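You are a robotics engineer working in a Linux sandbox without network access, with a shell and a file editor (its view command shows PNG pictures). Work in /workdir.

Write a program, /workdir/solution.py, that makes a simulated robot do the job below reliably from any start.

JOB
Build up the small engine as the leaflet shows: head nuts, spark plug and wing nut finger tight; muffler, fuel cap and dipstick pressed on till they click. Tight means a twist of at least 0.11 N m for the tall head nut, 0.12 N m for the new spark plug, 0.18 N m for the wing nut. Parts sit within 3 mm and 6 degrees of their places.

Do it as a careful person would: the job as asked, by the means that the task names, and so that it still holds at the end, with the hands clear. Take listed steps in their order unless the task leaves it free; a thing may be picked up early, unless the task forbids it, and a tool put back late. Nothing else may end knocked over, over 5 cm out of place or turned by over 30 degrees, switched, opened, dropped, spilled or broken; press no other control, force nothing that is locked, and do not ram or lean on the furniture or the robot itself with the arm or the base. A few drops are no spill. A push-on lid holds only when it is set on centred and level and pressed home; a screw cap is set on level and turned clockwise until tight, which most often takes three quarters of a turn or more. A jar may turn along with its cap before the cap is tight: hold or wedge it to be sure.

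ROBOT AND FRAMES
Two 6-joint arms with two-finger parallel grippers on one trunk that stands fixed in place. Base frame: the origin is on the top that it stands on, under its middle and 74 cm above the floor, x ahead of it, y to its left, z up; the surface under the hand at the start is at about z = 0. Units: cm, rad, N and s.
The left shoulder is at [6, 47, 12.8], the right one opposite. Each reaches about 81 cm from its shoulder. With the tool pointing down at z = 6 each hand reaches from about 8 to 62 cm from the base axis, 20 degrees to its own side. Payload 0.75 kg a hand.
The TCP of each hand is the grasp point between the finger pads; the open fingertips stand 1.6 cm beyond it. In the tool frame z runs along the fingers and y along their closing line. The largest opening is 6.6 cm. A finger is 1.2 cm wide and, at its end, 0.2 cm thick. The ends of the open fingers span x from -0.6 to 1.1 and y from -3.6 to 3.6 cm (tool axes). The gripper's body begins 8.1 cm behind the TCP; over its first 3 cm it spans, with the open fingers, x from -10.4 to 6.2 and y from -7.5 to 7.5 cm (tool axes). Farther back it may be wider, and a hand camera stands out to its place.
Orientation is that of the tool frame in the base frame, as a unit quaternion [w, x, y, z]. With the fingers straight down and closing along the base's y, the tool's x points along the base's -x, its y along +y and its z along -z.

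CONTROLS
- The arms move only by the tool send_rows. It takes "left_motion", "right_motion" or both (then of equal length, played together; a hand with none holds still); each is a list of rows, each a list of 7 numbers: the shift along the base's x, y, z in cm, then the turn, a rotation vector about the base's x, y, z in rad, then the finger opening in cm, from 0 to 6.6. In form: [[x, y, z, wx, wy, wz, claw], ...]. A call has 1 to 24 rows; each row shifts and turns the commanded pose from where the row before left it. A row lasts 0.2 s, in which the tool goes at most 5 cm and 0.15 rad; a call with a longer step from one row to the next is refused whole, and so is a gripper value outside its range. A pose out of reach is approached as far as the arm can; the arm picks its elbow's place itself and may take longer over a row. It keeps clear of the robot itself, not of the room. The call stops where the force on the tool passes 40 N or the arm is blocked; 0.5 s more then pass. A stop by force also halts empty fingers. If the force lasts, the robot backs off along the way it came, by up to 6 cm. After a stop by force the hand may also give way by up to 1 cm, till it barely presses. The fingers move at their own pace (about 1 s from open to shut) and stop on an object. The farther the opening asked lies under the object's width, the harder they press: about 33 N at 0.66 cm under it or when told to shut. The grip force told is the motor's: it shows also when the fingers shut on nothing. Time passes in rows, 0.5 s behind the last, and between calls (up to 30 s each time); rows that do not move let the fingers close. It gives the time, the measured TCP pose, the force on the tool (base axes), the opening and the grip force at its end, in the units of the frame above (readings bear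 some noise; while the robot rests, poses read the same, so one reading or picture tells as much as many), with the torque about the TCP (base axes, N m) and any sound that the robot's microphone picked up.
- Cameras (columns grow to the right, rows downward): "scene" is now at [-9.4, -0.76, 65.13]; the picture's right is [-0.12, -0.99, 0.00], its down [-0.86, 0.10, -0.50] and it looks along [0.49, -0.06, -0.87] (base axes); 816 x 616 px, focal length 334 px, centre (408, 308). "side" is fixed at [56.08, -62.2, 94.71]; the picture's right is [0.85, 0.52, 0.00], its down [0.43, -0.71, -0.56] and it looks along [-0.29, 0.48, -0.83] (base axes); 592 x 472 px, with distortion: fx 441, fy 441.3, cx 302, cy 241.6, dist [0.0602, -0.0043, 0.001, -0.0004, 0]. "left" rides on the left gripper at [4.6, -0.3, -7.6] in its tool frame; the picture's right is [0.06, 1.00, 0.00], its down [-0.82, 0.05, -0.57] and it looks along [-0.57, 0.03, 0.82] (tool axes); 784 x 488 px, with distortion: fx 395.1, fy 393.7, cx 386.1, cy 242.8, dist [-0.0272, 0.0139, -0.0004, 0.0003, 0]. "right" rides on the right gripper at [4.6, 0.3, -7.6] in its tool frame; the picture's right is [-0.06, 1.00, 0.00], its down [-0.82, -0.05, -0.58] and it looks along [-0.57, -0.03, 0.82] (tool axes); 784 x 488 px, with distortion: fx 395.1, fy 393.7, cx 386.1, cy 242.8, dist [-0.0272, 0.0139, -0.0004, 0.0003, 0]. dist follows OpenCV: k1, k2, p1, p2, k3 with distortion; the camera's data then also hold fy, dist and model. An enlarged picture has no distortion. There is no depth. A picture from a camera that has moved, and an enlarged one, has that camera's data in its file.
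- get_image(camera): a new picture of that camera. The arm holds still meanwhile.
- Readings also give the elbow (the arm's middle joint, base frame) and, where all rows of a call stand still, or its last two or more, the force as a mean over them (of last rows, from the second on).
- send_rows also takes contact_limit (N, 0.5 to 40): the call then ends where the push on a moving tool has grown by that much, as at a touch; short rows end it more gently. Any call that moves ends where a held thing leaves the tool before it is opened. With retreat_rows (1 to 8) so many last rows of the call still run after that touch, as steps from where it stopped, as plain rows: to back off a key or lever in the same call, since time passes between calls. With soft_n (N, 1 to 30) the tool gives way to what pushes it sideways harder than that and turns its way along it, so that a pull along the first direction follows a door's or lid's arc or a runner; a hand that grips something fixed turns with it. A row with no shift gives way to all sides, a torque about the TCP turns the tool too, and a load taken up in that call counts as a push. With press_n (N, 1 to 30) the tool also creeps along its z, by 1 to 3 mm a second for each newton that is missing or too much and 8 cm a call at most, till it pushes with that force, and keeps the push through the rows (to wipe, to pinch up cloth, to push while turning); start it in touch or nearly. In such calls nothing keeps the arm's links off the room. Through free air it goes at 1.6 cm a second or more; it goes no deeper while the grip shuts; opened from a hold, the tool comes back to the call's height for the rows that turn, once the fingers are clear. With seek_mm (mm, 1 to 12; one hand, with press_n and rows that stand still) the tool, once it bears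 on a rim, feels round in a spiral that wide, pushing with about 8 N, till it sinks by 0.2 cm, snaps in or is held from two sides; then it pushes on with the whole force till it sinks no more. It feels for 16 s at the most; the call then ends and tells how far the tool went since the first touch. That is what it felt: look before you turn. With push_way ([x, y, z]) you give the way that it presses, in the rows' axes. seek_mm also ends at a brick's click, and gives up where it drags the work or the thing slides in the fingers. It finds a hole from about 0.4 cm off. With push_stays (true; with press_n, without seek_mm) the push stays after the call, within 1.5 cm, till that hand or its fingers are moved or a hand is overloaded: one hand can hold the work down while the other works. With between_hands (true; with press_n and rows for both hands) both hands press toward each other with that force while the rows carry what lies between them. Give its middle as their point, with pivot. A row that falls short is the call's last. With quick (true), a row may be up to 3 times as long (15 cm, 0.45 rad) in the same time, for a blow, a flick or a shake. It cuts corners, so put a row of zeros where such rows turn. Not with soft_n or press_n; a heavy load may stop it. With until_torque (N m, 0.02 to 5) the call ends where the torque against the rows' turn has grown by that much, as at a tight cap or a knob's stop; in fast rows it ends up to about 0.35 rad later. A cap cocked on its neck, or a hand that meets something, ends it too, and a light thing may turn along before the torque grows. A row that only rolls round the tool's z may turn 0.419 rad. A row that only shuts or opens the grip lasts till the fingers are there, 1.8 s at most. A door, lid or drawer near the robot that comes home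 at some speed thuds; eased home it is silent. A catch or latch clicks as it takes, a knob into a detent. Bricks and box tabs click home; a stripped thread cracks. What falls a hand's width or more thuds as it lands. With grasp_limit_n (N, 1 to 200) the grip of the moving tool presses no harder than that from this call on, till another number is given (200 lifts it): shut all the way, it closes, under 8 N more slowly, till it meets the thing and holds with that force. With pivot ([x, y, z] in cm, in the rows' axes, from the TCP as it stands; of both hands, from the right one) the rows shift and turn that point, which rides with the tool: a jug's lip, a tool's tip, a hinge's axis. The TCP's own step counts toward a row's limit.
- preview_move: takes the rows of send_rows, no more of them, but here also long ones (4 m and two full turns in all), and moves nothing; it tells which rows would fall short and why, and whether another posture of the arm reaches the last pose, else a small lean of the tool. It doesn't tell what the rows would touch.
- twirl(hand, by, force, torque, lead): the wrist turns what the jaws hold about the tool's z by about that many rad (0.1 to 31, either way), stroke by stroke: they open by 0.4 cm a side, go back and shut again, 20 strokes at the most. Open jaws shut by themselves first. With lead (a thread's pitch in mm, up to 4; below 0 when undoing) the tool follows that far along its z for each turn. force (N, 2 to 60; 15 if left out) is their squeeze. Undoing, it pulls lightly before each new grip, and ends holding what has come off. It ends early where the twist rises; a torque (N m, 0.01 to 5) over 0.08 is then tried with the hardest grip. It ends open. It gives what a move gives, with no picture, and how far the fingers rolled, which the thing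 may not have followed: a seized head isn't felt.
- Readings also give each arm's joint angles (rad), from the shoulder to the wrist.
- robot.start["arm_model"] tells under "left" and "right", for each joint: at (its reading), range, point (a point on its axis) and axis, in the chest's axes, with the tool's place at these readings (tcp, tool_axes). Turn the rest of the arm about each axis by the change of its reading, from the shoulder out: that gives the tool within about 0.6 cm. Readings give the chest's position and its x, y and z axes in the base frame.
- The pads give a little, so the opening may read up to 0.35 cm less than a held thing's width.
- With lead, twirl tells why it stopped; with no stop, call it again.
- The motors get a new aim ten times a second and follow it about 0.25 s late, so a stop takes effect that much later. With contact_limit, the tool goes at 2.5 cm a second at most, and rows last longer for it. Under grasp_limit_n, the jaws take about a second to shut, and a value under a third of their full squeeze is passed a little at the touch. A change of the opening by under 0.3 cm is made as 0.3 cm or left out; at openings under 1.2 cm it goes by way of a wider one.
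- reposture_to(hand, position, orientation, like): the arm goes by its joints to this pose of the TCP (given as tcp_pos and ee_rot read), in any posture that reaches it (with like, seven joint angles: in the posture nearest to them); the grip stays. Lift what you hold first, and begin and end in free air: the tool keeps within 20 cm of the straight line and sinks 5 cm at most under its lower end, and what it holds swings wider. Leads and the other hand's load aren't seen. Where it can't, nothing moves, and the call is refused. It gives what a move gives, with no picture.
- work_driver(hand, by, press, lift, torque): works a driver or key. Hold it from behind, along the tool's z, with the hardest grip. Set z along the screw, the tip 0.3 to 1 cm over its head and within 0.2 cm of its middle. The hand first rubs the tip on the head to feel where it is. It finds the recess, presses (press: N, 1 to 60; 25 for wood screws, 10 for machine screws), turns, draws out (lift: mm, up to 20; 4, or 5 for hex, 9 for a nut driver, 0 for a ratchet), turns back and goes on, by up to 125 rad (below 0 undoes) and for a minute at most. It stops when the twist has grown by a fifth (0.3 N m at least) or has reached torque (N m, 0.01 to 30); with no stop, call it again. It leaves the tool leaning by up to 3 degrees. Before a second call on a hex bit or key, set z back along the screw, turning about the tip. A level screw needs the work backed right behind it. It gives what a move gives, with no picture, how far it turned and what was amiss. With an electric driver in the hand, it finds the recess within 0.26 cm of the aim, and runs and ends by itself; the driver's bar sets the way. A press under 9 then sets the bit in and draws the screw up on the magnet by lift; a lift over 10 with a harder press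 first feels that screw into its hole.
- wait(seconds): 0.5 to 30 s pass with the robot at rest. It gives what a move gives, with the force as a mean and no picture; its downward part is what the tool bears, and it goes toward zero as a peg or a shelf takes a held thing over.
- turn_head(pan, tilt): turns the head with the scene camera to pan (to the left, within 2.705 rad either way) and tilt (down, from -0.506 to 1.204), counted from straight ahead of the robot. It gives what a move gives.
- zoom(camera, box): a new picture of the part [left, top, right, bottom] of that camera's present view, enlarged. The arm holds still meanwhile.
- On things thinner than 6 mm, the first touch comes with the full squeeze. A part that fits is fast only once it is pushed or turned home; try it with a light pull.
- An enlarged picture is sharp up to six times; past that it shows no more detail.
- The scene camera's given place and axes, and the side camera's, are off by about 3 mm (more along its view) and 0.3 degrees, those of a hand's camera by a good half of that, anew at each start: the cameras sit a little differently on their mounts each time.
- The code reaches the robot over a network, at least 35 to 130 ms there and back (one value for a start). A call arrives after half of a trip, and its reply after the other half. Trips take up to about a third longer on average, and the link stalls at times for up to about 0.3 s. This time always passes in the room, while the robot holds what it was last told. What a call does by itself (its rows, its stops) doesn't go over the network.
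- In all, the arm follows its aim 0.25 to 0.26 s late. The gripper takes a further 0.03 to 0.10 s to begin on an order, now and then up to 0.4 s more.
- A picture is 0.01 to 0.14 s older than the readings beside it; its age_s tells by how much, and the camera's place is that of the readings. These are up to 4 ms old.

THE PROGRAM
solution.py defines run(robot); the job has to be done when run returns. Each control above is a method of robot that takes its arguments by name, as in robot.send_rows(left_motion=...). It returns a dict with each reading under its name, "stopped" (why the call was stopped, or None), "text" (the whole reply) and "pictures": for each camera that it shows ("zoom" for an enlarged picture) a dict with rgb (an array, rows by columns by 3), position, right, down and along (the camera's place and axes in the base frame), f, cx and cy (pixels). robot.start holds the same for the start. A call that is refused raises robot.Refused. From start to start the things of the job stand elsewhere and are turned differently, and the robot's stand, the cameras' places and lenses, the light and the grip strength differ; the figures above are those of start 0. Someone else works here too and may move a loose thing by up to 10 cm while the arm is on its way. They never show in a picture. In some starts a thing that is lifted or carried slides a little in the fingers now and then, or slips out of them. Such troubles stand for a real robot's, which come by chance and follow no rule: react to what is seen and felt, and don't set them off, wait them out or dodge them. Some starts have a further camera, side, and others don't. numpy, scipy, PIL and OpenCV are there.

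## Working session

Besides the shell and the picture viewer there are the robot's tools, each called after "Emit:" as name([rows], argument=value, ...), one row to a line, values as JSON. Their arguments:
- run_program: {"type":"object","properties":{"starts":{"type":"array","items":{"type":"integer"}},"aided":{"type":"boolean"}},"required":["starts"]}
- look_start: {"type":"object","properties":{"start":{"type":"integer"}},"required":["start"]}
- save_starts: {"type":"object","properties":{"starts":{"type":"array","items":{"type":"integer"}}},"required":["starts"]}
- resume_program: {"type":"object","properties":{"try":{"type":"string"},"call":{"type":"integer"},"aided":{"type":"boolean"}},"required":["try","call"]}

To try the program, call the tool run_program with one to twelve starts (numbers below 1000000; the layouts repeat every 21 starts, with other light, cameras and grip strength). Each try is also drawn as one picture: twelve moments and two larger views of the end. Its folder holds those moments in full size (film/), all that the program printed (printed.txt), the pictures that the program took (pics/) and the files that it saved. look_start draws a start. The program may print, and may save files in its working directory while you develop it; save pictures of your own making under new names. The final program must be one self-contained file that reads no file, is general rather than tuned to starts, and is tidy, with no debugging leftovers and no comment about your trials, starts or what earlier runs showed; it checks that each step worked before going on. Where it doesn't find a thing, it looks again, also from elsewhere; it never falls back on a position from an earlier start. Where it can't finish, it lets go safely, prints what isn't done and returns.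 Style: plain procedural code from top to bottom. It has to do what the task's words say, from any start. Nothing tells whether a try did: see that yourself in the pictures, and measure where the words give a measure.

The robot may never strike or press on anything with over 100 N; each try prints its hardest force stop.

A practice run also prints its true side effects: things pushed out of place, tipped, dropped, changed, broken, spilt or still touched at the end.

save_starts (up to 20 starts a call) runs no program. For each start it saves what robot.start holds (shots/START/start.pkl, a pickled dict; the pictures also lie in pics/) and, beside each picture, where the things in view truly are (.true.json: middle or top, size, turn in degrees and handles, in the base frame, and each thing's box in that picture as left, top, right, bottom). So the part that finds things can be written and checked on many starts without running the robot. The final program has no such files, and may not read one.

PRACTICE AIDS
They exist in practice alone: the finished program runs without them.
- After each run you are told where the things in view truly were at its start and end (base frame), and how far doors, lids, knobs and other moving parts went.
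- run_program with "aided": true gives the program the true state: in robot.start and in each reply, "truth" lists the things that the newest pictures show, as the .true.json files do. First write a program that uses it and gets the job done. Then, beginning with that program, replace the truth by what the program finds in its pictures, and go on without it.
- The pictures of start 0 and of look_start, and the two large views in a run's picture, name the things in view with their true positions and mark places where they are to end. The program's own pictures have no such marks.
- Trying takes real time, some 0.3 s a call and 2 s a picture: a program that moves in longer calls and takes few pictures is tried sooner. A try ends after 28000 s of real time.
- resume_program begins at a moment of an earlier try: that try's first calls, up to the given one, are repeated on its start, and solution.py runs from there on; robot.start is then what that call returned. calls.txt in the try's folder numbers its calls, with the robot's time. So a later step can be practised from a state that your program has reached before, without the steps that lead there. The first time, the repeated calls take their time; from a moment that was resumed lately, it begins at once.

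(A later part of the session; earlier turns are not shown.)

```bash
cd /workdir; cat src/e_vision.py src/f_things.py
```

```text
# ---------------------------------------------------------------- fitting shapes to pictures

RAY_STEPS = np.cumsum(np.r_[np.linspace(0.07, 0.45, 40), np.linspace(0.5, 1.0, 40)])


def make_view(picture, frame=None):
    """A picture with its camera; hulls and things list what may stand in the way."""
    if frame is None:
        axes = np.array([picture['right'], picture['down'], picture['along']]).T
        frame = pose(picture['position'], Rotation.from_matrix(axes).as_matrix())
    return SimpleNamespace(rgb=picture['rgb'], frame=frame, levels={}, hulls=[], things=[],
                           focal=np.array([picture['f'], picture.get('fy', picture['f'])]),
                           centre=np.array([picture['cx'], picture['cy']]) - 0.5,
                           dist=np.array(picture.get('dist', np.zeros(5)), float),
                           size=np.array(picture['rgb'].shape[1::-1]))


def project(view, points):
    local = place(inverse(view.frame), points)
    depth = np.maximum(local[..., 2], 1e-3)
    x, y = local[..., 0] / depth, local[..., 1] / depth
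    k1, k2, p1, p2, _ = view.dist
    r2 = np.minimum(x * x + y * y, 4.0)
    bend = 1 + k1 * r2 + k2 * r2 * r2
    return np.stack([x * bend + 2 * p1 * x * y + p2 * (r2 + 2 * x * x),
                     y * bend + p1 * (r2 + 2 * y * y) + 2 * p2 * x * y], -1) * view.focal + view.centre


def in_picture(view, pixels):
    return ((pixels > 4) & (pixels < view.size - 5)).all(-1)


def shows_in(view, corners):
    """Whether something with these corners may reach into the picture."""
    pixels = project(view, corners)
    return place(inverse(view.frame), corners)[:, 2].max() > 0 and (pixels.max(0) > 0).all() and (pixels.min(0) < view.size).all()


def pixels_per_cm(view, point):
    return view.focal[0] / max(place(inverse(view.frame), point)[2], 1.0)


def level_image(view, level):
    """The logarithm of the picture, halved in size so many times."""
    if level not in view.levels:
        view.levels[level] = cv2.pyrDown(level_image(view, level - 1)) if level else \
            cv2.GaussianBlur(np.log(view.rgb.astype(np.float32) + 16), (0, 0), 0.7)
    return view.levels[level]


def sample(image, pixels):
    flat = pixels.reshape(len(pixels), -1, 2).astype(np.float32)
    values = cv2.remap(image, flat, None, cv2.INTER_LINEAR, borderMode=cv2.BORDER_REPLICATE)
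    return values.reshape(pixels.shape[:-1] + image.shape[2:])


def hidden_by_shape(shape, frame, points, eye, margin=0.0):
    points, eye = place(inverse(frame), points), place(inverse(frame), eye)
    ways = unit(eye - points)
    ahead = np.einsum('ij,ij->i', shape.middle - points, ways)
    near = norm(points + ways * np.maximum(ahead, 0)[:, None] - shape.middle, axis=1) < shape.size + margin
    if not near.any():
        return near
    start = np.maximum(ahead[near] - shape.size, 0)[:, None]
    steps = np.minimum(start + RAY_STEPS[RAY_STEPS < 2 * shape.size], norm(eye - points[near], axis=1)[:, None])
    rays = points[near, None] + ways[near, None] * steps[..., None]
    near[near] = distance_to(shape, rays).min(1) < margin - 0.2 * shape.step
    return near


def hidden_by_hull(planes, points, eye):
    height, rate = points @ planes[:, :3].T + planes[:, 3], (eye - points) @ planes[:, :3].T
    cut = -height / np.where(np.abs(rate) < 1e-9, 1e-9, rate)
    return np.where(rate < 0, cut, 0).max(1).clip(0) < np.where(rate >= 0, cut, 1).min(1).clip(max=1)


def unhidden(view, points, margin=0.0):
    """Which of the points the view shows."""
    eye = view.frame[:3, 3]
    seen = in_picture(view, project(view, points))
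    for planes in view.hulls:
        seen[seen] = ~hidden_by_hull(planes - [0, 0, 0, margin], points[seen], eye)
    for shape, frame in view.things:
        seen[seen] = ~hidden_by_shape(shape, frame, points[seen], eye, margin)
    return seen


def own_edges(shape, frame, eye, most):
    """Edge samples, in the shape's frame, that the shape itself doesn't hide."""
    eye = place(inverse(frame), eye)
    grazed, real = contour(shape.flanks, eye)
    edges = np.vstack([shape.creases, grazed[real]])
    edges = edges[np.abs(distance_to(shape, edges[:, :3])) < 0.6 * shape.step]
    edges = edges[norm(np.cross(edges[:, 3:], unit(eye - edges[:, :3])), axis=1) > 0.25]
    edges = edges[np.linspace(0, len(edges) - 1, min(len(edges), most)).astype(int)]
    return edges[~hidden_by_shape(shape, np.eye(4), edges[:, :3], eye)]


def visible_edges(shape, frame, view, most=2500):
    edges = own_edges(shape, frame, view.frame[:3, 3], most)
    return edges[unhidden(view, place(frame, edges[:, :3]))]


def edge_pixels(view, frame, edges):
    """Where edge samples fall in the picture, and their normals there."""
    pixels = project(view, place(frame, edges[:, :3]))
    tangents = unit(project(view, place(frame, edges[:, :3] + 0.01 * edges[:, 3:])) - pixels)
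    return pixels, tangents[:, ::-1] * [-1, 1]


def seek_edges(view, pixels, normals, reach):
    """The offset along each normal to the likeliest edge within reach, and how sure that edge is."""
    level = int(np.clip(np.log2(reach / 4), 0, 3))
    pitch = max(reach / 6, 0.5)
    count = int(np.ceil(reach / pitch)) + 2
    offsets = np.arange(-count, count + 1) * pitch
    line = (pixels[:, None] + normals[:, None] * offsets[:, None]) / 2 ** level
    aside = 1.2 * (normals[:, ::-1] * [-1, 1])[:, None]
    image = level_image(view, level)
    before, middle, after = (sample(image, line + k * aside) for k in (-1, 0, 1))
    profile = before + middle + after
    slope = norm(profile[:, 2:] - profile[:, :-2], axis=-1) / (6 * pitch / 2 ** level)
    askew = norm(after - before, axis=-1)[:, 2:-2] / 2.4
    left, peak, right = slope[:, :-2], slope[:, 1:-1], slope[:, 2:]
    sure = (peak > left) * (peak >= right) * peak ** 2 / (peak ** 2 + 6 * askew ** 2 + 0.035 ** 2)
    merit = sure * peak ** 0.3 * np.exp(-(offsets[2:-2] / reach) ** 2)
    best = np.arange(len(pixels)), merit.argmax(1)
    fine = (left - right)[best] / np.minimum(2 * (left - 2 * peak + right)[best], -1e-9)
    return offsets[2:-2][best[1]] + pitch * fine.clip(-0.5, 0.5), sure[best]


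def freedom(pivot, shifts, turns, axes=np.eye(3)):
    """How uncertain a pose is: the spreads along and about three axes through a pivot."""
    twists = np.zeros((6, 6))
    twists[:3, :3], twists[3:, 3:] = axes * shifts, axes * turns
    return SimpleNamespace(pivot=np.array(pivot, float), twists=twists)


def moved(frame, free, amounts):
    twist = free.twists @ amounts
    return shifted(turned(frame, twist[3:], free.pivot), twist[:3])


def edge_rates(view, points, normals, free):
    """How many pixels each point moves along its normal for each of the freedoms."""
    base = project(view, points)
    gradient = np.stack([((project(view, points + 1e-3 * axis) - base) * normals).sum(1) * 1e3
                         for axis in np.eye(3)], 1)
    return np.c_[gradient, np.cross(points - free.pivot, gradient)] @ free.twists


def fit(shape, start, views, free, reaches, amounts=None, most=2500):
    """Fits a shape's pose to the edges in some views; each reach (cm) gives a finer round."""
    amounts = np.zeros(6) if amounts is None else np.array(amounts, float)
    information, score, count = np.eye(6), 0.0, 0
    for stage, reach in enumerate(reaches):
        frame = moved(start, free, amounts)
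        if stage in (0, len(reaches) // 2):
            samples = [(view, visible_edges(shape, frame, view, most)) for view in views]
        rows = []
        for view, edges in samples:
            if len(edges) >= 8:
                points = place(frame, edges[:, :3])
                scale = pixels_per_cm(view, np.median(points, 0))
                span = max(reach * scale, 1.6)
                pixels, normals = edge_pixels(view, frame, edges)
                offsets, sure = seek_edges(view, pixels, normals, span)
                noise = np.hypot(0.3, 0.008 * scale) * np.sqrt(1 + len(edges) / 60) + 0.1 * span
                rows.append(np.c_[edge_rates(view, points, normals, free), offsets, sure,
                                  np.tile([span, noise, np.hypot(0.8, 0.025 * scale)], (len(edges), 1))])
        if not rows:
            break
        rows = np.vstack(rows)
        rates, (offsets, sure, span, noise, tolerance) = rows[:, :6], rows[:, 6:].T
        change = np.zeros(6)
        for width in (0.7, 0.5, 0.35, 0.3):
            weights = sure / (1 + ((offsets - rates @ change) / (width * span)) ** 2) ** 2 / noise ** 2
            information = np.eye(6) + (rates.T * weights) @ rates
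            change = np.linalg.solve(information, (rates.T * weights) @ offsets - amounts)
        amounts += change
        score = np.mean(sure * np.exp(-0.5 * ((offsets - rates @ change) / tolerance) ** 2))
        count = len(rows)
    return SimpleNamespace(frame=moved(start, free, amounts), amounts=amounts, score=score, count=count,
                           free=free, information=information)


def direction_image(view, level):
    """The doubled angle of the edges in the picture, as complex numbers of length one at most."""
    if ('direction', level) not in view.levels:
        image = level_image(view, level)
        gradient = (cv2.Sobel(image, -1, 1, 0) + 1j * cv2.Sobel(image, -1, 0, 1)) / 8
        doubled = (gradient ** 2).sum(-1) / ((np.abs(gradient) ** 2).sum(-1) + 0.05 ** 2)
        view.levels['direction', level] = cv2.GaussianBlur(
            np.dstack([doubled.real, doubled.imag]), (0, 0), 0.8).view(np.complex64)[..., 0]
    return view.levels['direction', level]


def slide_scores(view, pixels, normals, level, reach):
    """How well edge samples match the picture for each shift up to reach (pixels of that level)."""
    image = direction_image(view, level)
    cells = np.round(pixels / 2 ** level).astype(int)
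    low, high = cells.min(0) - reach, cells.max(0) + reach + 1
    patch = cv2.warpAffine(image[..., None].view(np.float32), np.c_[np.eye(2), -low], tuple(high - low),
                           flags=cv2.INTER_NEAREST)
    stencil = np.zeros((*(high - low - 2 * reach)[::-1], 2), np.float32)
    doubled = (normals @ [1, 1j]) ** 2
    np.add.at(stencil, tuple((cells - low - reach).T[::-1]), np.c_[doubled.real, doubled.imag])
    return cv2.matchTemplate(patch, stencil, cv2.TM_CCORR) / len(pixels)


def best_shifts(scores, level, count):
    """The highest peaks of slide_scores, as (score, shift in pixels)."""
    rows, columns = np.nonzero(scores == cv2.dilate(scores, np.ones((3, 3))))
    order = np.argsort(-scores[rows, columns])[:count]
    return [(scores[rows[k], columns[k]], (np.array([columns[k], rows[k]]) - len(scores) // 2) * 2 ** level)
            for k in order]


def amounts_for_shift(view, point, free, shift):
    """The least unlikely change of pose that moves a point by a shift in the picture."""
    rates = edge_rates(view, np.array([point, point]), np.eye(2), free)
    return rates.T @ np.linalg.solve(rates @ rates.T + np.eye(2), shift)


def search(shape, starts, views, free, reach, tries=3, most=2500):
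    """Fits a shape that may be up to reach (cm) off one of some starting poses in the first view."""
    view, peaks = views[0], []
    scale = pixels_per_cm(view, place(starts[0], shape.middle))
    grain = np.clip(shape.size / 30, 0.04, 0.16)
    level = int(np.clip(round(np.log2(grain * scale)), 0, 3))
    for start in starts:
        edges = visible_edges(shape, start, view, min(most, 1200))
        if len(edges) >= 8:
            scores = slide_scores(view, *edge_pixels(view, start, edges), level, int(reach * scale / 2 ** level) + 1)
            peaks += [(score, start, shift) for score, shift in best_shifts(scores, level, tries)]
    peaks = sorted(peaks, key=lambda peak: -peak[0])[:tries] or [(0, starts[0], np.zeros(2))]
    reaches = (grain * np.array([4, 3, 2, 1.4, 1, 0.7, 0.5])).clip(0.04)
    fits = [fit(shape, start, views, free, reaches, amounts_for_shift(view, place(start, shape.middle), free, shift), most)
            for score, start, shift in peaks if score >= min(0.65 * peaks[0][0], peaks[0][0])]
    return max(fits, key=lambda result: result.score - 0.002 * result.amounts @ result.amounts)


# ---------------------------------------------------------------- the engine (origin under its deck)

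DECK = 16.0
STUDS = [(-3.0, 4.0), (3.6, -4.0), (3.0, 4.0), (-3.6, -4.0)]
SEATS = {'intake valve': (-1.6, -2.6, 1.34), 'exhaust valve': (1.6, -2.6, 1.14)}
NECK, OIL_TUBE, CARBURETTOR, SPIGOT = (1.2, 11.2), (-6.8, 7.0), (-3.0, -10.5), (6.6, -8.8)


def engine_solids():
    solids = [prism(oblong(-8.5, 8.5, -11.5, 13.5), 0, 0.5),
              prism(oblong(-5.0, 5.0, -6.5, 6.5, 1.0), 0.3, 9.1, edges=False),
              prism(oblong(-4.6, 4.6, -5.1, 5.1, 1.0), 8.5, DECK - 0.5, edges=False),
              prism(oblong(-4.7, 4.7, -5.2, 5.2, 1.0), DECK - 0.6, DECK),
              rod(2.34, DECK - 0.15, DECK + 1, (0, 1.3), hollow=True, edges=False),
              rod(2.32, DECK - 1, DECK, (0, 1.3))]
    solids += [prism(polygon(0.58, 6, (x, y)), 0.3, 1.06) for x in (-7.2, 7.2) for y in (-10.2, 12.2)]
    for x, y, radius in SEATS.values():
        solids += [lathe([(0, 9), (0.33, 9), (0.33, DECK - 1.2), (radius, DECK - 0.2), (radius, 17), (0, 17)],
                         (x, y), hollow=True, edges=False), ring(radius, DECK, (x, y))]
    for stud in STUDS[:2]:
        solids += [rod(0.6, DECK - 0.7, 17, stud, hollow=True, edges=False), ring(0.6, DECK, stud)]
    solids += [lathe([(0, 15), (0.38, 15), (0.38, 19.1), (0.29, 19.23), (0, 19.23)], stud) for stud in STUDS]
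    return solids + [
        prism(oblong(-4.9, 5.2, 7.4, 14.7, 1.0), 7.6, 14.4, edges=False),
        rod(1.54, 10, 15, NECK, hollow=True, edges=False),
        lathe([(1.54, 13.9), (1.84, 13.9), (1.84, 15.7), (1.54, 15.7)], NECK),
        lathe([(0.6, 4), (0.98, 4), (0.98, 13.5), (0.6, 13.5)], OIL_TUBE),
        lathe([(0, 8.6), (1.7, 8.6), (2.0, 10.45), (1.6, 10.75), (1.6, 14.8), (2.02, 14.8), (2.02, 15.0),
               (0.28, 15.0), (0.28, 20.1), (0.18, 20.2), (0, 20.2)], CARBURETTOR),
        pipe(1.2, (*CARBURETTOR, 12.6), (-3, -4, 12.6), edges=False),
        lathe([(0, 12.5), (1.34, 12.5), (1.34, 12.8), (0.86, 12.8), (0.86, 14.4), (0.76, 14.5), (0, 14.5)], SPIGOT),
        pipe(0.85, (*SPIGOT, 12.6), (*SPIGOT, 11.1), edges=False),
        pipe(0.85, (*SPIGOT, 11.1), (2.5, -4.5, 11.6), edges=False),
        pipe(5.4, (-7.05, 0, 6.4), (-4.85, 0, 6.4)),
        pipe(4.0, (-8.7, 0, 6.4), (-7, 0, 6.4), edges=False),
        pipe(0.6, (-7.7, -2.6, 11.5), (-7.7, -5.4, 9.5), edges=False),
        pipe(0.4, (5.6, 8, 7.9), (5.6, -6, 8.1), edges=False), pipe(0.4, (5.6, -6, 8.1), (-2, -10, 9.1), edges=False),
        pipe(1.0, (4, 0, 6.4), (8.4, 0, 6.4), edges=False)]


# ---------------------------------------------------------------- the parts (origin at the foot, z up as fitted)

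PLUG_HOLE = (0.0, -1.2)
HEAD_FOOT = DECK + 0.2
BOSS, PLUG_BOSS = 2.0, 3.0
STAND_TOP, RACK_TOP, RACK_HOLES = 1.2, 4.0, (-7.2, -2.4, 2.4, 7.2)


def valve_solids(radius):
    return [lathe([(0, 0), (0.2, 0), (0.29, 0.12), (0.29, 5.88), (radius, 6.8), (radius, 7), (0, 7)])]


def gasket_solids():
    holes = [(0.64, stud) for stud in STUDS] + [(2.35, (0, 1.3)), (2.0, (0, -1.4)), (1.27, (-1.6, -2.6)), (1.27, (1.6, -2.6))]
    return [prism(oblong(-4.7, 4.7, -5.2, 5.2, 1.0), 0, 0.2)] + \
        [solid for radius, at in holes for solid in (rod(radius, -1, 1, at, hollow=True, edges=False), ring(radius, 0.2, at))]


def head_solids():
    solids = [prism(oblong(-4.7, 4.7, -5.2, 5.2, 1.0), 0, 1.15)]
    for y in 0.9 * np.arange(-5.5, 6):
        spans = [(-1.55, 1.55)] if abs(y) > 3 else [(-4.55, -1.2), (1.2, 4.55)] if y < 0 else [(-4.55, 4.55)]
        solids += [prism(oblong(*span, y - 0.14, y + 0.14), 0.8, 2.4 if abs(y) > 3 else 2.9) for span in spans]
    for at, inner, outer, top in [*zip(STUDS, (0.63, 0.63, 0.47, 0.47), [1.08] * 4, [BOSS] * 4), (PLUG_HOLE, 0.71, 1.35, PLUG_BOSS)]:
        solids += [rod(inner, -1, 4, at, hollow=True, edges=False), lathe([(inner, 0), (outer, 0), (outer, top), (inner, top)], at)]
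    return solids


def wing_nut_solids():
    wing = np.array([(0.65, 0.1), (1.2, 0.35), (1.8, 1.25), (1.6, 2.0), (0.95, 1.9), (0.65, 0.8)])
    return [lathe([(0.33, 0), (0.75, 0), (0.75, 0.92), (0.33, 0.92)])] + \
        [prism(wing * [side, 1], -0.19, 0.19, pose(rotation=about_x(90 * DEG))) for side in (-1, 1)]


SOLIDS = {
    'engine': engine_solids(),
    'intake valve': valve_solids(1.2),
    'exhaust valve': valve_solids(1.0),
    'dowel sleeve': [lathe([(0.44, 0), (0.5, 0), (0.6, 0.4), (0.6, 1.0), (0.5, 1.4), (0.44, 1.4)])],
    'gasket': gasket_solids(),
    'head': head_solids(),
    'head nut': [rod(1.05, 0, 0.25), prism(polygon(0.866, 6), 0.1, 2.8), rod(0.43, -1, 4, hollow=True, edges=False),
                 ring(0.43, 2.8), ring(0.43, 0)],
    'spark plug': [lathe([(0, 0), (0.6, 0), (0.69, 0.12), (0.69, 1.4), (0, 1.4)]), prism(polygon(1.205, 6), 1.33, 2.66),
                   lathe([(0, 2.5), (0.62, 2.5), (0.6, 6.02), (0.33, 6.3), (0.31, 7.0), (0.21, 7.2), (0, 7.2)])],
    'pan': [lathe([(0.32, 0), (2.9, 0), (2.9, 1.3), (2.75, 1.3), (2.75, 0.2), (0.32, 0.2)])],
    'element': [lathe([(1.4, 0), (2.55, 0), (2.55, 3.6), (1.4, 3.6)]), ring(2.53, 0.38), ring(2.53, 3.22)],
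    'lid': [lathe([(2.7, 0), (2.9, 0), (2.9, 0.9), (2.76, 1.2), (0.34, 1.2), (0.34, 1.0), (2.7, 1.0)])],
    'wing nut': wing_nut_solids(),
    'strainer': [lathe([(0, 0), (1.2, 0), (1.33, 0.25), (1.33, 3.0), (1.7, 3.0), (1.7, 3.2), (1.12, 3.2), (1.12, 0.3), (0, 0.3)])],
    'fuel cap': [lathe([(1.9, 0), (2.35, 0), (2.35, 1.75), (0, 2.0), (0, 1.3), (1.9, 1.3)])],
    'dipstick': [lathe([(0, 0), (0.19, 0), (0.19, 6.3), (0.58, 6.8), (0.58, 7.7), (1.15, 7.7), (1.15, 9.67), (0.86, 10), (0, 10)])],
    'muffler': [lathe([(1.0, 0), (1.34, 0), (1.34, 1.9), (2.09, 2.7), (2.09, 4.4), (2.17, 4.6), (2.09, 4.8), (2.09, 6.8),
                       (1.59, 7.5), (0, 7.5), (0, 1.8), (1.0, 1.8)])],
    'rack': [prism(oblong(-2.8, 2.8, -10, 10), 0, RACK_TOP)],
    'leaflet': [prism([(0, 0), (19, 0), (15, 26.4)], -21, 21, pose(rotation=about_x(90 * DEG)))],
    'stand': [prism(oblong(-3.6, 3.6, y - 0.45, y + 0.45), 0, STAND_TOP) for y in (-2.5, 2.5)] + [prism(oblong(-0.8, 0.8, -2.5, 2.5), 0, 0.6)],
}


@lru_cache(None)
def shape_of(name):
    """The fine shape, for the pictures."""
    size = max(np.ptp(solid_box(solid), axis=0).max() for solid in SOLIDS[name])
    return build(SOLIDS[name], np.clip(size / 40, 0.1, 0.3), max(min(size / 100, 0.15), size / 170, 0.05), 0.3)


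@lru_cache(None)
def bulk_of(name):
    """The coarse shape, for keeping clear."""
    return build(SOLIDS[name], 0.8, 0.2 if name in KINDS else 0.3, 5.0 if name == 'engine' else 3.0)


def kind(seats, entry, let_go, grips, rests, folds=0, spread=0.8, squeeze=200, stop=0.0, thread=None, top=None):
    """What the job needs to know of a kind of part.

    seats: its places on the engine. entry: how high above the seat it first meets the engine.
    let_go: the heights at which it may be let go, the best first. rests: the tilts at which it may lie.
    folds: its symmetry, 0 if round. spread: how far the fingers open to let go. squeeze: the hardest grip that it bears.
    stop: how high it stays until it is screwed down along its thread, or pressed home on its top.
    """
    return SimpleNamespace(seats=[pose(seat) for seat in seats], entry=entry, let_go=let_go, grips=grips, rests=rests,
                           folds=folds, spread=spread, squeeze=squeeze, stop=stop, thread=thread, top=top)


def grip(at, width, depth, cost=0.0, closing=(0, 1, 0), sink=0.0):
    """A place on a part (or a height on its axis) that is held so far beyond the TCP.

    Dear grips only serve to shift the part. In a narrow gap, the fingers sink further once they are nearly shut.
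    """
    return SimpleNamespace(at=np.array(at if np.ndim(at) else UP * at, float), width=width, depth=depth, cost=cost,
                           closing=closing, sink=sink)


def thread(pitch, twist, hold, shut=0.0, play=0.0):
    """A thread's pitch, the twist (N m) to which it is tightened, and the grip for turning.

    Fingers that push against wings only shut so far, and have some play before they meet them.
    """
    return SimpleNamespace(pitch=pitch, twist=twist, hold=hold, shut=shut, play=play)


DEAR, CROSSWISE = 2.0, (1, 0, 0)


def valve_kind(name, lean, radius):
    grips = [grip(3.9, 0.58, 1.25), grip(3.4, 0.58, 1.25, 0.1), grip(3.7, 0.58, 1.42, 0.6), grip(4.8, 0.58, 1.3, 0.8),
             grip(1.8, 0.58, 1.42, DEAR), grip(6.85, 2 * radius, 1.2, DEAR)]
    return kind([(*SEATS[name][:2], DECK - 7)], 6.0, [4.4, 4.9, 3.5], grips, [lean, 180], spread=2 * radius, top=7.0)


KINDS = {
    'intake valve': valve_kind('intake valve', 82.3, 1.2),
    'exhaust valve': valve_kind('exhaust valve', 84.0, 1.0),
    'dowel sleeve': kind([(*stud, DECK - 0.7) for stud in STUDS[:2]], 3.93, [0.4, 0.9, 1.6],
                         [grip(0.85, 1.2, 1.25), grip(0.85, 1.2, 1.42, 0.5), grip(0.7, 1.4, 1.3, DEAR, UP)], [0, 90]),
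    'gasket': kind([(0, 0, DECK)], 3.23, [0.35, 0.9],
                   [grip((0, 4.42, 0.1), 1.55, 1.3), grip((0, -4.3, 0.1), 1.8, 1.3)] +
                   [grip((x, 1.3, 0.1), 2.35, 1.3, 0, CROSSWISE) for x in (-3.52, 3.52)], [0], 1, 0.6, 15),
    'head': kind([(0, 0, HEAD_FOOT)], 3.03, [0.0], [grip((0, -0.08, 2.75), 4.94, 1.35, sink=0.45)], [0], 1, 0.1),
    'head nut': kind([(*stud, HEAD_FOOT + BOSS) for stud in STUDS], 1.03, [0.45],
                     [grip(1.9, 1.73, 1.15), grip(1.9, 1.73, 1.35, 0.5), grip(1.4, 2.8, 1.25, DEAR, UP)], [0, 97, 180], 6,
                     stop=0.75, thread=thread(0.125, 0.2, grip(1.9, 1.73, 0.85))),
    'spark plug': kind([(*PLUG_HOLE, HEAD_FOOT + PLUG_BOSS - 1.25)], 1.25, [0.3], [grip(2.1, 2.3, 1.05)], [0, 90], 6,
                       stop=0.51, thread=thread(0.125, 0.22, grip(2.05, 2.42, 1.0))),
    'pan': kind([(*CARBURETTOR, 15.0)], 5.2, [0.0], [grip(0.8, 5.8, 1.1), grip(0.8, 5.8, 1.35, 0.5)], [0, 180]),
    'element': kind([(*CARBURETTOR, 15.3)], 4.9, [0.0], [grip(3.2, 5.1, 1.0)], [0, 90], squeeze=15),
    'lid': kind([(*CARBURETTOR, 18.0)], 1.3, [0.0], [grip(0.65, 5.8, 1.2), grip(0.65, 5.8, 1.4, 0.5)], [0, 180]),
    'wing nut': kind([(*CARBURETTOR, 19.2)], 1.0, [0.45],
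                     [grip(1.25, 3.6, 1.15, 0, CROSSWISE), grip(0.46, 0.92, 1.25, DEAR, UP)], [0, 90], 2,
                     stop=0.6, thread=thread(0.1, 0.28, grip(1.25, 3.6, 0.85), 1.65, 0.6)),
    'strainer': kind([(*NECK, 12.7)], 3.0, [0.5, 1.0], [grip(3.1, 3.4, 1.2)], [0, 97, 180], squeeze=15),
    'fuel cap': kind([(*NECK, 14.5)], 1.2, [0.4], [grip(1.1, 4.7, 1.0)], [0, 180], stop=0.5, top=2.0),
    'dipstick': kind([(*OIL_TUBE, 5.8)], 7.7, [0.5], [grip(8.8, 2.3, 0.9)], [83], stop=0.6, top=10.0),
    'muffler': kind([(*SPIGOT, 12.8)], 1.7, [0.5], [grip(3.7, 4.18, 0.8), grip(5.7, 4.18, 0.8, 0.1)], [0, 90, 180], stop=0.7, top=7.5),
}

TINTS = {  # how much brighter and redder than the table (logarithms)
    'intake valve': (-0.4, 0.05), 'exhaust valve': (-1.0, 0.36), 'dowel sleeve': (-0.52, 0.27), 'gasket': (-1.0, 0.95),
    'head': (-0.47, 0), 'head nut': (-1.0, 0), 'spark plug': (-0.2, 0), 'pan': (-1.05, 0), 'element': (-0.7, 0.65),
    'lid': (-0.65, 0.82), 'wing nut': (-0.4, 0.1), 'strainer': (-0.37, 0), 'fuel cap': (-1.2, 0.03),
    'dipstick': (-0.4, 0.5), 'muffler': (-0.58, 0.07), 'rack': (-0.41, 0.4)}
RACK_FEET = {'spark plug': 2.75, 'dipstick': 0.3}
```

```bash
cd /workdir; cat src/g_world.py src/h_motion.py
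```

```text
# ---------------------------------------------------------------- what is known of the robot and the room

world = SimpleNamespace()
FIRST_ERROR = {'scene': 4, 'left': 10, 'right': 22}
ERROR_SPREADS = np.r_[1e3, 1e3, 0.1, 1.0,  # the engine's place and turn
                      0.3, 0.3, 0.5, [0.3 * DEG] * 3,  # the scene camera
                      ([0.025, 0.01, 0.012, 0.06, 0.03, 0.03] + [0.15] * 3 + [0.2 * DEG] * 3) * 2]  # each arm's joints and camera


class Trouble(Exception):
    """Something didn't go as planned."""


def ask(control, **arguments):
    reply = getattr(world.robot, control)(**arguments)
    if 'time_s' in reply:
        world.reading = reply
    return reply


def read_tool(hand):
    return pose(world.reading[hand + '_tcp_pos'], Rotation.from_quat(np.roll(world.reading[hand + '_ee_rot'], -1)).as_matrix())


def joint_errors(hand):
    return world.errors[FIRST_ERROR[hand]:][:6]


def joints_now(hand):
    return backward(hand, read_tool(hand)) + joint_errors(hand)


def tool_now(hand):
    return forward(hand, joints_now(hand))


def width_now(hand):
    return world.reading[hand + '_gripper_width']


def engine_pose(errors):
    return pose(errors[:3], about_z(errors[3]))


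def camera_pose(camera, read, errors):
    """Where a camera truly is when its pose reads so."""
    errors = errors[FIRST_ERROR[camera]:]
    if camera in HANDS:
        mount = world.arms[camera].mount
        read, errors = forward(camera, backward(camera, read @ inverse(mount)) + errors[:6]) @ mount, errors[6:]
    return read @ pose(errors[:3], turn(errors[3:6]))


def sighting_misfit(sighting, errors):
    expected = inverse(camera_pose(sighting.camera, sighting.read, errors)) @ engine_pose(errors)
    change = inverse(sighting.seen) @ expected
    return sighting.weight @ np.r_[place(change, UP * DECK) - UP * DECK, turn_vector(change[:3, :3])]


def calibrate():
    """Finds the errors of the readings that best explain all sightings of the engine."""
    for _ in range(2):
        normal, pull = np.diag(ERROR_SPREADS ** -2), -world.errors / ERROR_SPREADS ** 2
        for sighting in world.sightings:
            first = FIRST_ERROR[sighting.camera]
            used = np.r_[:4, first:first + (12 if sighting.camera in HANDS else 6)]
            misfit = sighting_misfit(sighting, world.errors)
            if sighting.rates is None or len(world.sightings) < 12:
                sighting.rates = np.array([(sighting_misfit(sighting, world.errors + 1e-5 * step) - misfit) / 1e-5
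                                           for step in np.eye(len(pull))[used]])
            trust = 1 / (1 + sighting.settled * (misfit @ misfit) / 30)
            normal[np.ix_(used, used)] += trust * sighting.rates @ sighting.rates.T
            pull[used] -= trust * sighting.rates @ misfit
        world.errors = world.errors + np.linalg.solve(normal, pull)
    world.engine = engine_pose(world.errors)


def things(without=()):
    """The name and pose of everything that stands about or is held."""
    found = [('engine', world.engine), *world.furniture.items()]
    for part in world.parts:
        if part.frame is not None and not any(part is other for other in without):
            found.append((part.name, tool_now(part.hand) @ part.in_hand if part.hand else part.frame))
    return found


def lens_view(camera, frame):
    """What a camera would show from a pose, without the picture."""
    return SimpleNamespace(**{**vars(world.lenses[camera]), 'frame': frame, 'hulls': [], 'things': []})


def hide_behind_robot(view, camera, postures):
    """Tells a view what of the robot stands in its way; of a camera's own arm, only the fingers do."""
    pieces = [(corners, 0.3) for corners in POST_CORNERS[1:]]
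    for hand, joints in postures.items():
        elbow, wrist, tool = arm_links(hand, joints)
        corners = [place(tool, piece) for piece in hand_pieces(width_now(hand))]
        corners += [link_corners(elbow, wrist, 3.2), link_corners(SHOULDER[hand], elbow, 4.5)]
        pieces += [(piece, 0.12) for piece in corners[:6]] if hand == camera else [(piece, 0.3) for piece in corners]
    view.hulls = [hull_planes(corners, margin) for corners, margin in pieces if shows_in(view, corners)]
    return view


def look(camera, at=None, half=12.0):
    """A new view, enlarged round a point if one is given."""
    if at is None:
        picture = ask('get_image', camera=camera)['pictures'][camera]
    else:
        whole = lens_view(camera, tool_now(camera) @ world.arms[camera].mount if camera in HANDS else world.lenses[camera].frame)
        size = whole.size / np.clip(whole.size[1] / (2 * half * pixels_per_cm(whole, at)), 1.2, 6)
        corner = np.clip(project(whole, at) - size / 2, 0, whole.size - size)
        picture = ask('zoom', camera=camera, box=[int(v) for v in (*corner, *(corner + size))])['pictures']['zoom']
    view = make_view(picture)
    view.camera, view.read = camera, view.frame
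    view.frame = camera_pose(camera, view.read, world.errors)
    return hide_behind_robot(view, camera, {hand: joints_now(hand) for hand in HANDS})


def hide_behind(views, without=(), engine=True):
    """Tells the views which things may stand in the way of the one sought."""
    for view in views:
        view.things = [(bulk_of(name), frame) for name, frame in things(without)[not engine:]
                       if shows_in(view, box_corners(shape_of(name), frame))]
    return views


def sight_engine(view, reach=0.25):
    """Fits the engine in a view, learns from it, and gives the engine's pose as that view shows it."""
    hide_behind([view], engine=False)
    shifts, turns = np.array([reach] * 3) * 0.6, np.array([reach] * 3) * (0.025 if view.camera in HANDS else 0.008)
    free = freedom(place(world.engine, UP * DECK), shifts, turns, world.engine[:3, :3])
    starts = [turned(world.engine, view.frame[:3, 2] * angle, free.pivot) for angle in np.arange(-int(reach / 2), int(reach / 2) + 1) * 0.04]
    result = search(shape_of('engine'), starts, [view], free, reach) if reach > 0.5 else \
        fit(shape_of('engine'), world.engine, [view], free, [0.25, 0.2, 0.15, 0.1, 0.07, 0.05])
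    if result.score < 0.38 or result.count < 120:
        return None
    spread = np.diag(np.r_[shifts, turns])
    doubt = spread @ np.linalg.inv(result.information - 0.999 * np.eye(6)) @ spread + np.diag([0.02] * 3 + [0.1 * DEG] * 3) ** 2
    seen = inverse(view.frame) @ result.frame
    world.sightings.append(SimpleNamespace(camera=view.camera, read=view.read, seen=seen, rates=None, settled=reach <= 0.5,
                                           weight=np.linalg.cholesky(np.linalg.inv(doubt)).T))
    calibrate()
    view.frame = camera_pose(view.camera, view.read, world.errors)
    return view.frame @ seen


# ---------------------------------------------------------------- keeping clear

JOINT_LOW = np.array([-2.9, -1.6, 0.42, -2.6, 0.22, -3.0])
JOINT_HIGH = np.array([2.9, 1.15, 3.02, 2.6, 2.14, 3.0])
REST_POSTURE = np.array([0, -0.75, 1.95, 0, 1.85, 0])
FAR = 5.0


def in_range(joints):
    return ((joints > JOINT_LOW) & (joints < JOINT_HIGH)).all(-1)


def room_around(centres, radii, obstacles, floor=True):
    """The least distance of each set of balls (sets, balls, 3) from the table, the robot's posts and the obstacles."""
    x, y, z = np.moveaxis(centres, -1, 0)
    room = np.minimum(z + 0.12 if floor else FAR, FAR) + 0 * z
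    low, high = centres.min((0, 1)), centres.max((0, 1))
    for (px, py), radius, top in POSTS:
        if (low[:2] - radius - FAR < (px, py)).all() and (high[:2] + radius + FAR > (px, py)).all():
            room = np.minimum(room, np.maximum(np.hypot(x - px, y - py) - radius, z - top))
    for name, frame in obstacles:
        bulk = bulk_of(name)
        corners = box_corners(bulk, frame)
        first, last = corners.min(0), corners.max(0)
        if (first < high).all() and (last > low).all():
            near = (z < last[2]) & (x > first[0]) & (x < last[0]) & (y > first[1]) & (y < last[1])
            distance = distance_to(bulk, place(inverse(frame), centres[near]))
            room[near] = np.minimum(room[near], np.where(distance < bulk.margin - 1e-3, distance, FAR))
    return (room - radii).min(1)


def arm_room(hand, joints, opening, obstacles):
    """How far the hand and the forearm stay from the obstacles in each of some postures."""
    elbow, wrist, tool = arm_links(hand, joints)
    balls = hand_balls(opening)
    forearm = wrist[:, None] + (elbow - wrist)[:, None] * np.linspace(0, 0.6, 6)[:, None]
    return np.minimum(room_around(place(tool, balls[:, :3]), balls[:, 3], obstacles), room_around(forearm, 3.5, obstacles) * 2)


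def part_room(name, frames, obstacles, floor=True):
    points = bulk_of(name).creases[:, :3]
    return room_around(place(frames, points[::1 + len(points) // 150]), 0.0, obstacles, floor)


def held_by(hand):
    return next((part for part in world.parts if part.hand == hand), None)


def path_room(hand, path):
    part = held_by(hand)
    obstacles = things([part])
    room = arm_room(hand, path, world.arms[hand].opening if part is None else width_now(hand), obstacles)
    return room if part is None else np.minimum(room, part_room(part.name, forward(hand, path) @ part.in_hand, obstacles))


# ---------------------------------------------------------------- moving

def dead_band(hand, joints):
    """The middle and half width of the band by which each joint trails its aim, from weight and friction."""
    elbow, wrist, tool = arm_links(hand, joints)
    outward = np.array([np.cos(joints[0]), np.sin(joints[0]), 0])
    elbow, wrist, tip = (np.array([elbow, wrist, tool[:3, 3]]) - SHOULDER[hand]) @ outward
    shoulder_load, elbow_load = 0.081 * elbow + 0.084 * wrist + 0.03 * tip, 0.084 * wrist + 0.03 * tip - 0.114 * elbow
    return (1e-3 * np.array([0, -2.7 * shoulder_load, -3.2 * elbow_load, 0, -0.5, 0]),
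            1e-3 * np.array([4.5, max(2.0 * abs(shoulder_load), 4), 2.1 * abs(elbow_load), 3.3, 1.5, 3.5]))


def aim_for(hand, joints, ways=0):
    middle, half = dead_band(hand, joints)
    return joints - joint_errors(hand) + middle + ways * half + world.arms[hand].bias


def retake(hand):
    """Sets the aim, which is unknown after a stop, to where the arm stands."""
    arm = world.arms[hand]
    arm.aim = aim_for(hand, joints_now(hand))
    target = forward(hand, arm.aim)
    ask('reposture_to', hand=hand, position=target[:3, 3].tolist(), like=world.reading[hand + '_joint angles'],
        orientation=np.roll(Rotation.from_matrix(target[:3, :3]).as_quat(), 1).tolist())


def rows_through(hand, aims, opening):
    """Rows that lead the aim through these joint angles, each with the aim at its end."""
    rows, last = [], world.arms[hand].aim
    for aim in aims:
        step = difference(forward(hand, last), forward(hand, aim))
        count = int(max(norm(step[:3]) / 4.7, norm(step[3:]) / 0.143)) + 1
        ends = np.linspace(last, aim, count + 1)
        tools = forward(hand, ends)
        rows += [([*difference(a, b).tolist(), float(opening)], end) for a, b, end in zip(tools, tools[1:], ends[1:])]
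        last = aim
    return rows


def play(hand, path, free=True, **limits):
    """Moves through true joint angles, a row each, leading every joint by its friction; tells if it got through."""
    arm = world.arms[hand]
    anchor, ways, aims = joints_now(hand), np.zeros(6), []
    for joints in path:
        moving = np.abs(joints - anchor) > 7e-4
        ways, anchor = np.where(moving, np.sign(joints - anchor), ways), np.where(moving, joints, anchor)
        aims.append(aim_for(hand, joints, ways))
    rows = rows_through(hand, aims, arm.opening)
    for first in range(0, len(rows), 24):
        batch = rows[first:first + 24]
        reply = ask('send_rows', **{hand + '_motion': [row for row, _ in batch]}, **limits)
        arm.aim = batch[-1][1]
        if reply['stopped'] or any('out of reach' in key for key in reply):
            retake(hand)
            return False
    if free:
        lag = np.clip(path[-1] - joints_now(hand), -0.04, 0.04)
        arm.bias = np.clip(arm.bias + lag * np.clip(np.abs(lag) * 100, 0.3, 0.9), -0.06, 0.06)
    return True


def set_fingers(hand, opening, **limits):
    world.arms[hand].opening = float(np.clip(opening, 0, 6.6))
    ask('send_rows', **{hand + '_motion': [[0.0] * 6 + [world.arms[hand].opening]] * 2}, **limits)


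def line(start, end, count):
    step = difference(start, end)
    return np.array([pose(start[:3, 3] + share * step[:3], turn(share * step[3:]) @ start[:3, :3])
                     for share in np.arange(1, count + 1) / count])


def glide(hand, target, pace=1.0, free=True, **limits):
    """Moves the tool along a straight line, by so many cm a row."""
    start = tool_now(hand)
    step = difference(start, target)
    path = backward(hand, line(start, target, int(max(norm(step[:3]), 15 * norm(step[3:])) / pace) + 1))
    if np.abs(np.diff(np.vstack([joints_now(hand), path]), axis=0)).max() > 0.6:
        raise Trouble('the wrist is at its limit')
    return play(hand, path, free, **limits)


def settle(hand, target, tolerance=0.05, point=(0, 0, 0)):
    """Corrects the pose till a point of the tool is within tolerance of its place."""
    for _ in range(7):
        now = tool_now(hand)
        if norm(place(now, point) - place(target, point)) < tolerance and norm(difference(now, target)[3:]) < 0.012:
            break
        if not glide(hand, target):
            raise Trouble('the arm was held up')


def raised(hand, joints, height):
    """The posture with the hand that much higher, and drawn in as far as the reach asks."""
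    _, wrist, tool = arm_links(hand, joints)
    offset = wrist + UP * height - SHOULDER[hand]
    widest = np.sqrt(max(max(57.0, norm(wrist - SHOULDER[hand])) ** 2 - offset[2] ** 2, 1))
    offset[:2] *= min(1, widest / norm(offset[:2]))
    return np.clip(backward(hand, shifted(tool, offset + SHOULDER[hand] - wrist)), JOINT_LOW, JOINT_HIGH) if height else joints


def rows_along(hand, corners):
    """Postures, a row each, along a path with corners; slow near its ends and corners."""
    path = []
    for start, end in zip(corners, corners[1:]):
        tools = forward(hand, np.linspace(start, end, 7))
        steps = np.array([difference(a, b) for a, b in zip(tools, tools[1:])])
        count = int(6 * max(norm(steps[:, :3], axis=1).max() / 3.6, norm(steps[:, 3:], axis=1).max() / 0.115)) + 2
        speeds = np.r_[0.5, np.ones(count - 2), 0.4]
        path += list(start + (np.cumsum(speeds) / speeds.sum())[:, None] * (end - start)) * bool(np.abs(end - start).max() > 1e-6)
    return np.array(path or corners[-1:])


def stops_near(hand, joints):
    """Postures by which the hand may leave a tight place."""
    tool = forward(hand, joints)
    inward = unit(SHOULDER[hand] - tool[:3, 3]) * [5, 5, 0]
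    back, drawn = backward(hand, np.array([backed(tool, 4), shifted(tool, inward + UP * 5)])).clip(JOINT_LOW, JOINT_HIGH)
    lifted = [raised(hand, base, height) for base in (joints, back, drawn) for height in (4, 9, 16, 26)]
    return [back, drawn] + lifted + [base + swing * np.eye(6)[0] for base in lifted[1::8] for swing in (-0.25, 0.25)]


def free_way(hand, start, goal):
    """The corners of the shortest way that keeps clear of everything."""
    stops = np.array([start, goal, REST_POSTURE, *stops_near(hand, start), *stops_near(hand, goal)])
    places, end_rooms = forward(hand, stops)[:, :3, 3], path_room(hand, stops[:2])
    lengths = 2 + np.maximum(norm(places - places[:, None], axis=-1) / 3.6, norm(stops - stops[:, None], axis=-1) / 0.115)
    safe = {}
    while True:
        before, route = dijkstra(lengths, indices=1, return_predecessors=True)[1], [0]
        while route[-1] != 1:
            route.append(before[route[-1]])
        legs = {tuple(sorted(leg)) for leg in zip(route, route[1:])}
        if legs <= set(safe):
            break
        for a, b in legs - set(safe):
            path = np.linspace(stops[a], stops[b], int(2 * lengths[a, b]))
            room, from_ends = path_room(hand, path), norm(forward(hand, path)[:, None, :3, 3] - places[:2], axis=-1)
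            wanted = np.minimum(end_rooms - 0.2 + 0.2 * from_ends, 1.8).min(1)
            safe[a, b] = (room > np.minimum(wanted - 0.3, 0.5)).all()
            lengths[a, b] = lengths[b, a] = lengths[a, b] + 20 * (wanted - room).clip(0).max() + 500 * (not safe[a, b])
    if not all(safe[leg] for leg in legs):
        raise Trouble('there is no free way')
    return stops[route]


def travel(hand, goal):
    if not play(hand, rows_along(hand, free_way(hand, joints_now(hand), goal))):
        raise Trouble('the arm was held up')


def park(hand):
    if np.abs(joints_now(hand) - REST_POSTURE).max() > 0.1:
        travel(hand, REST_POSTURE)


def take_over(hand):
    """Sends the other arm out of the way."""
    park(HANDS[hand == 'left'])
```

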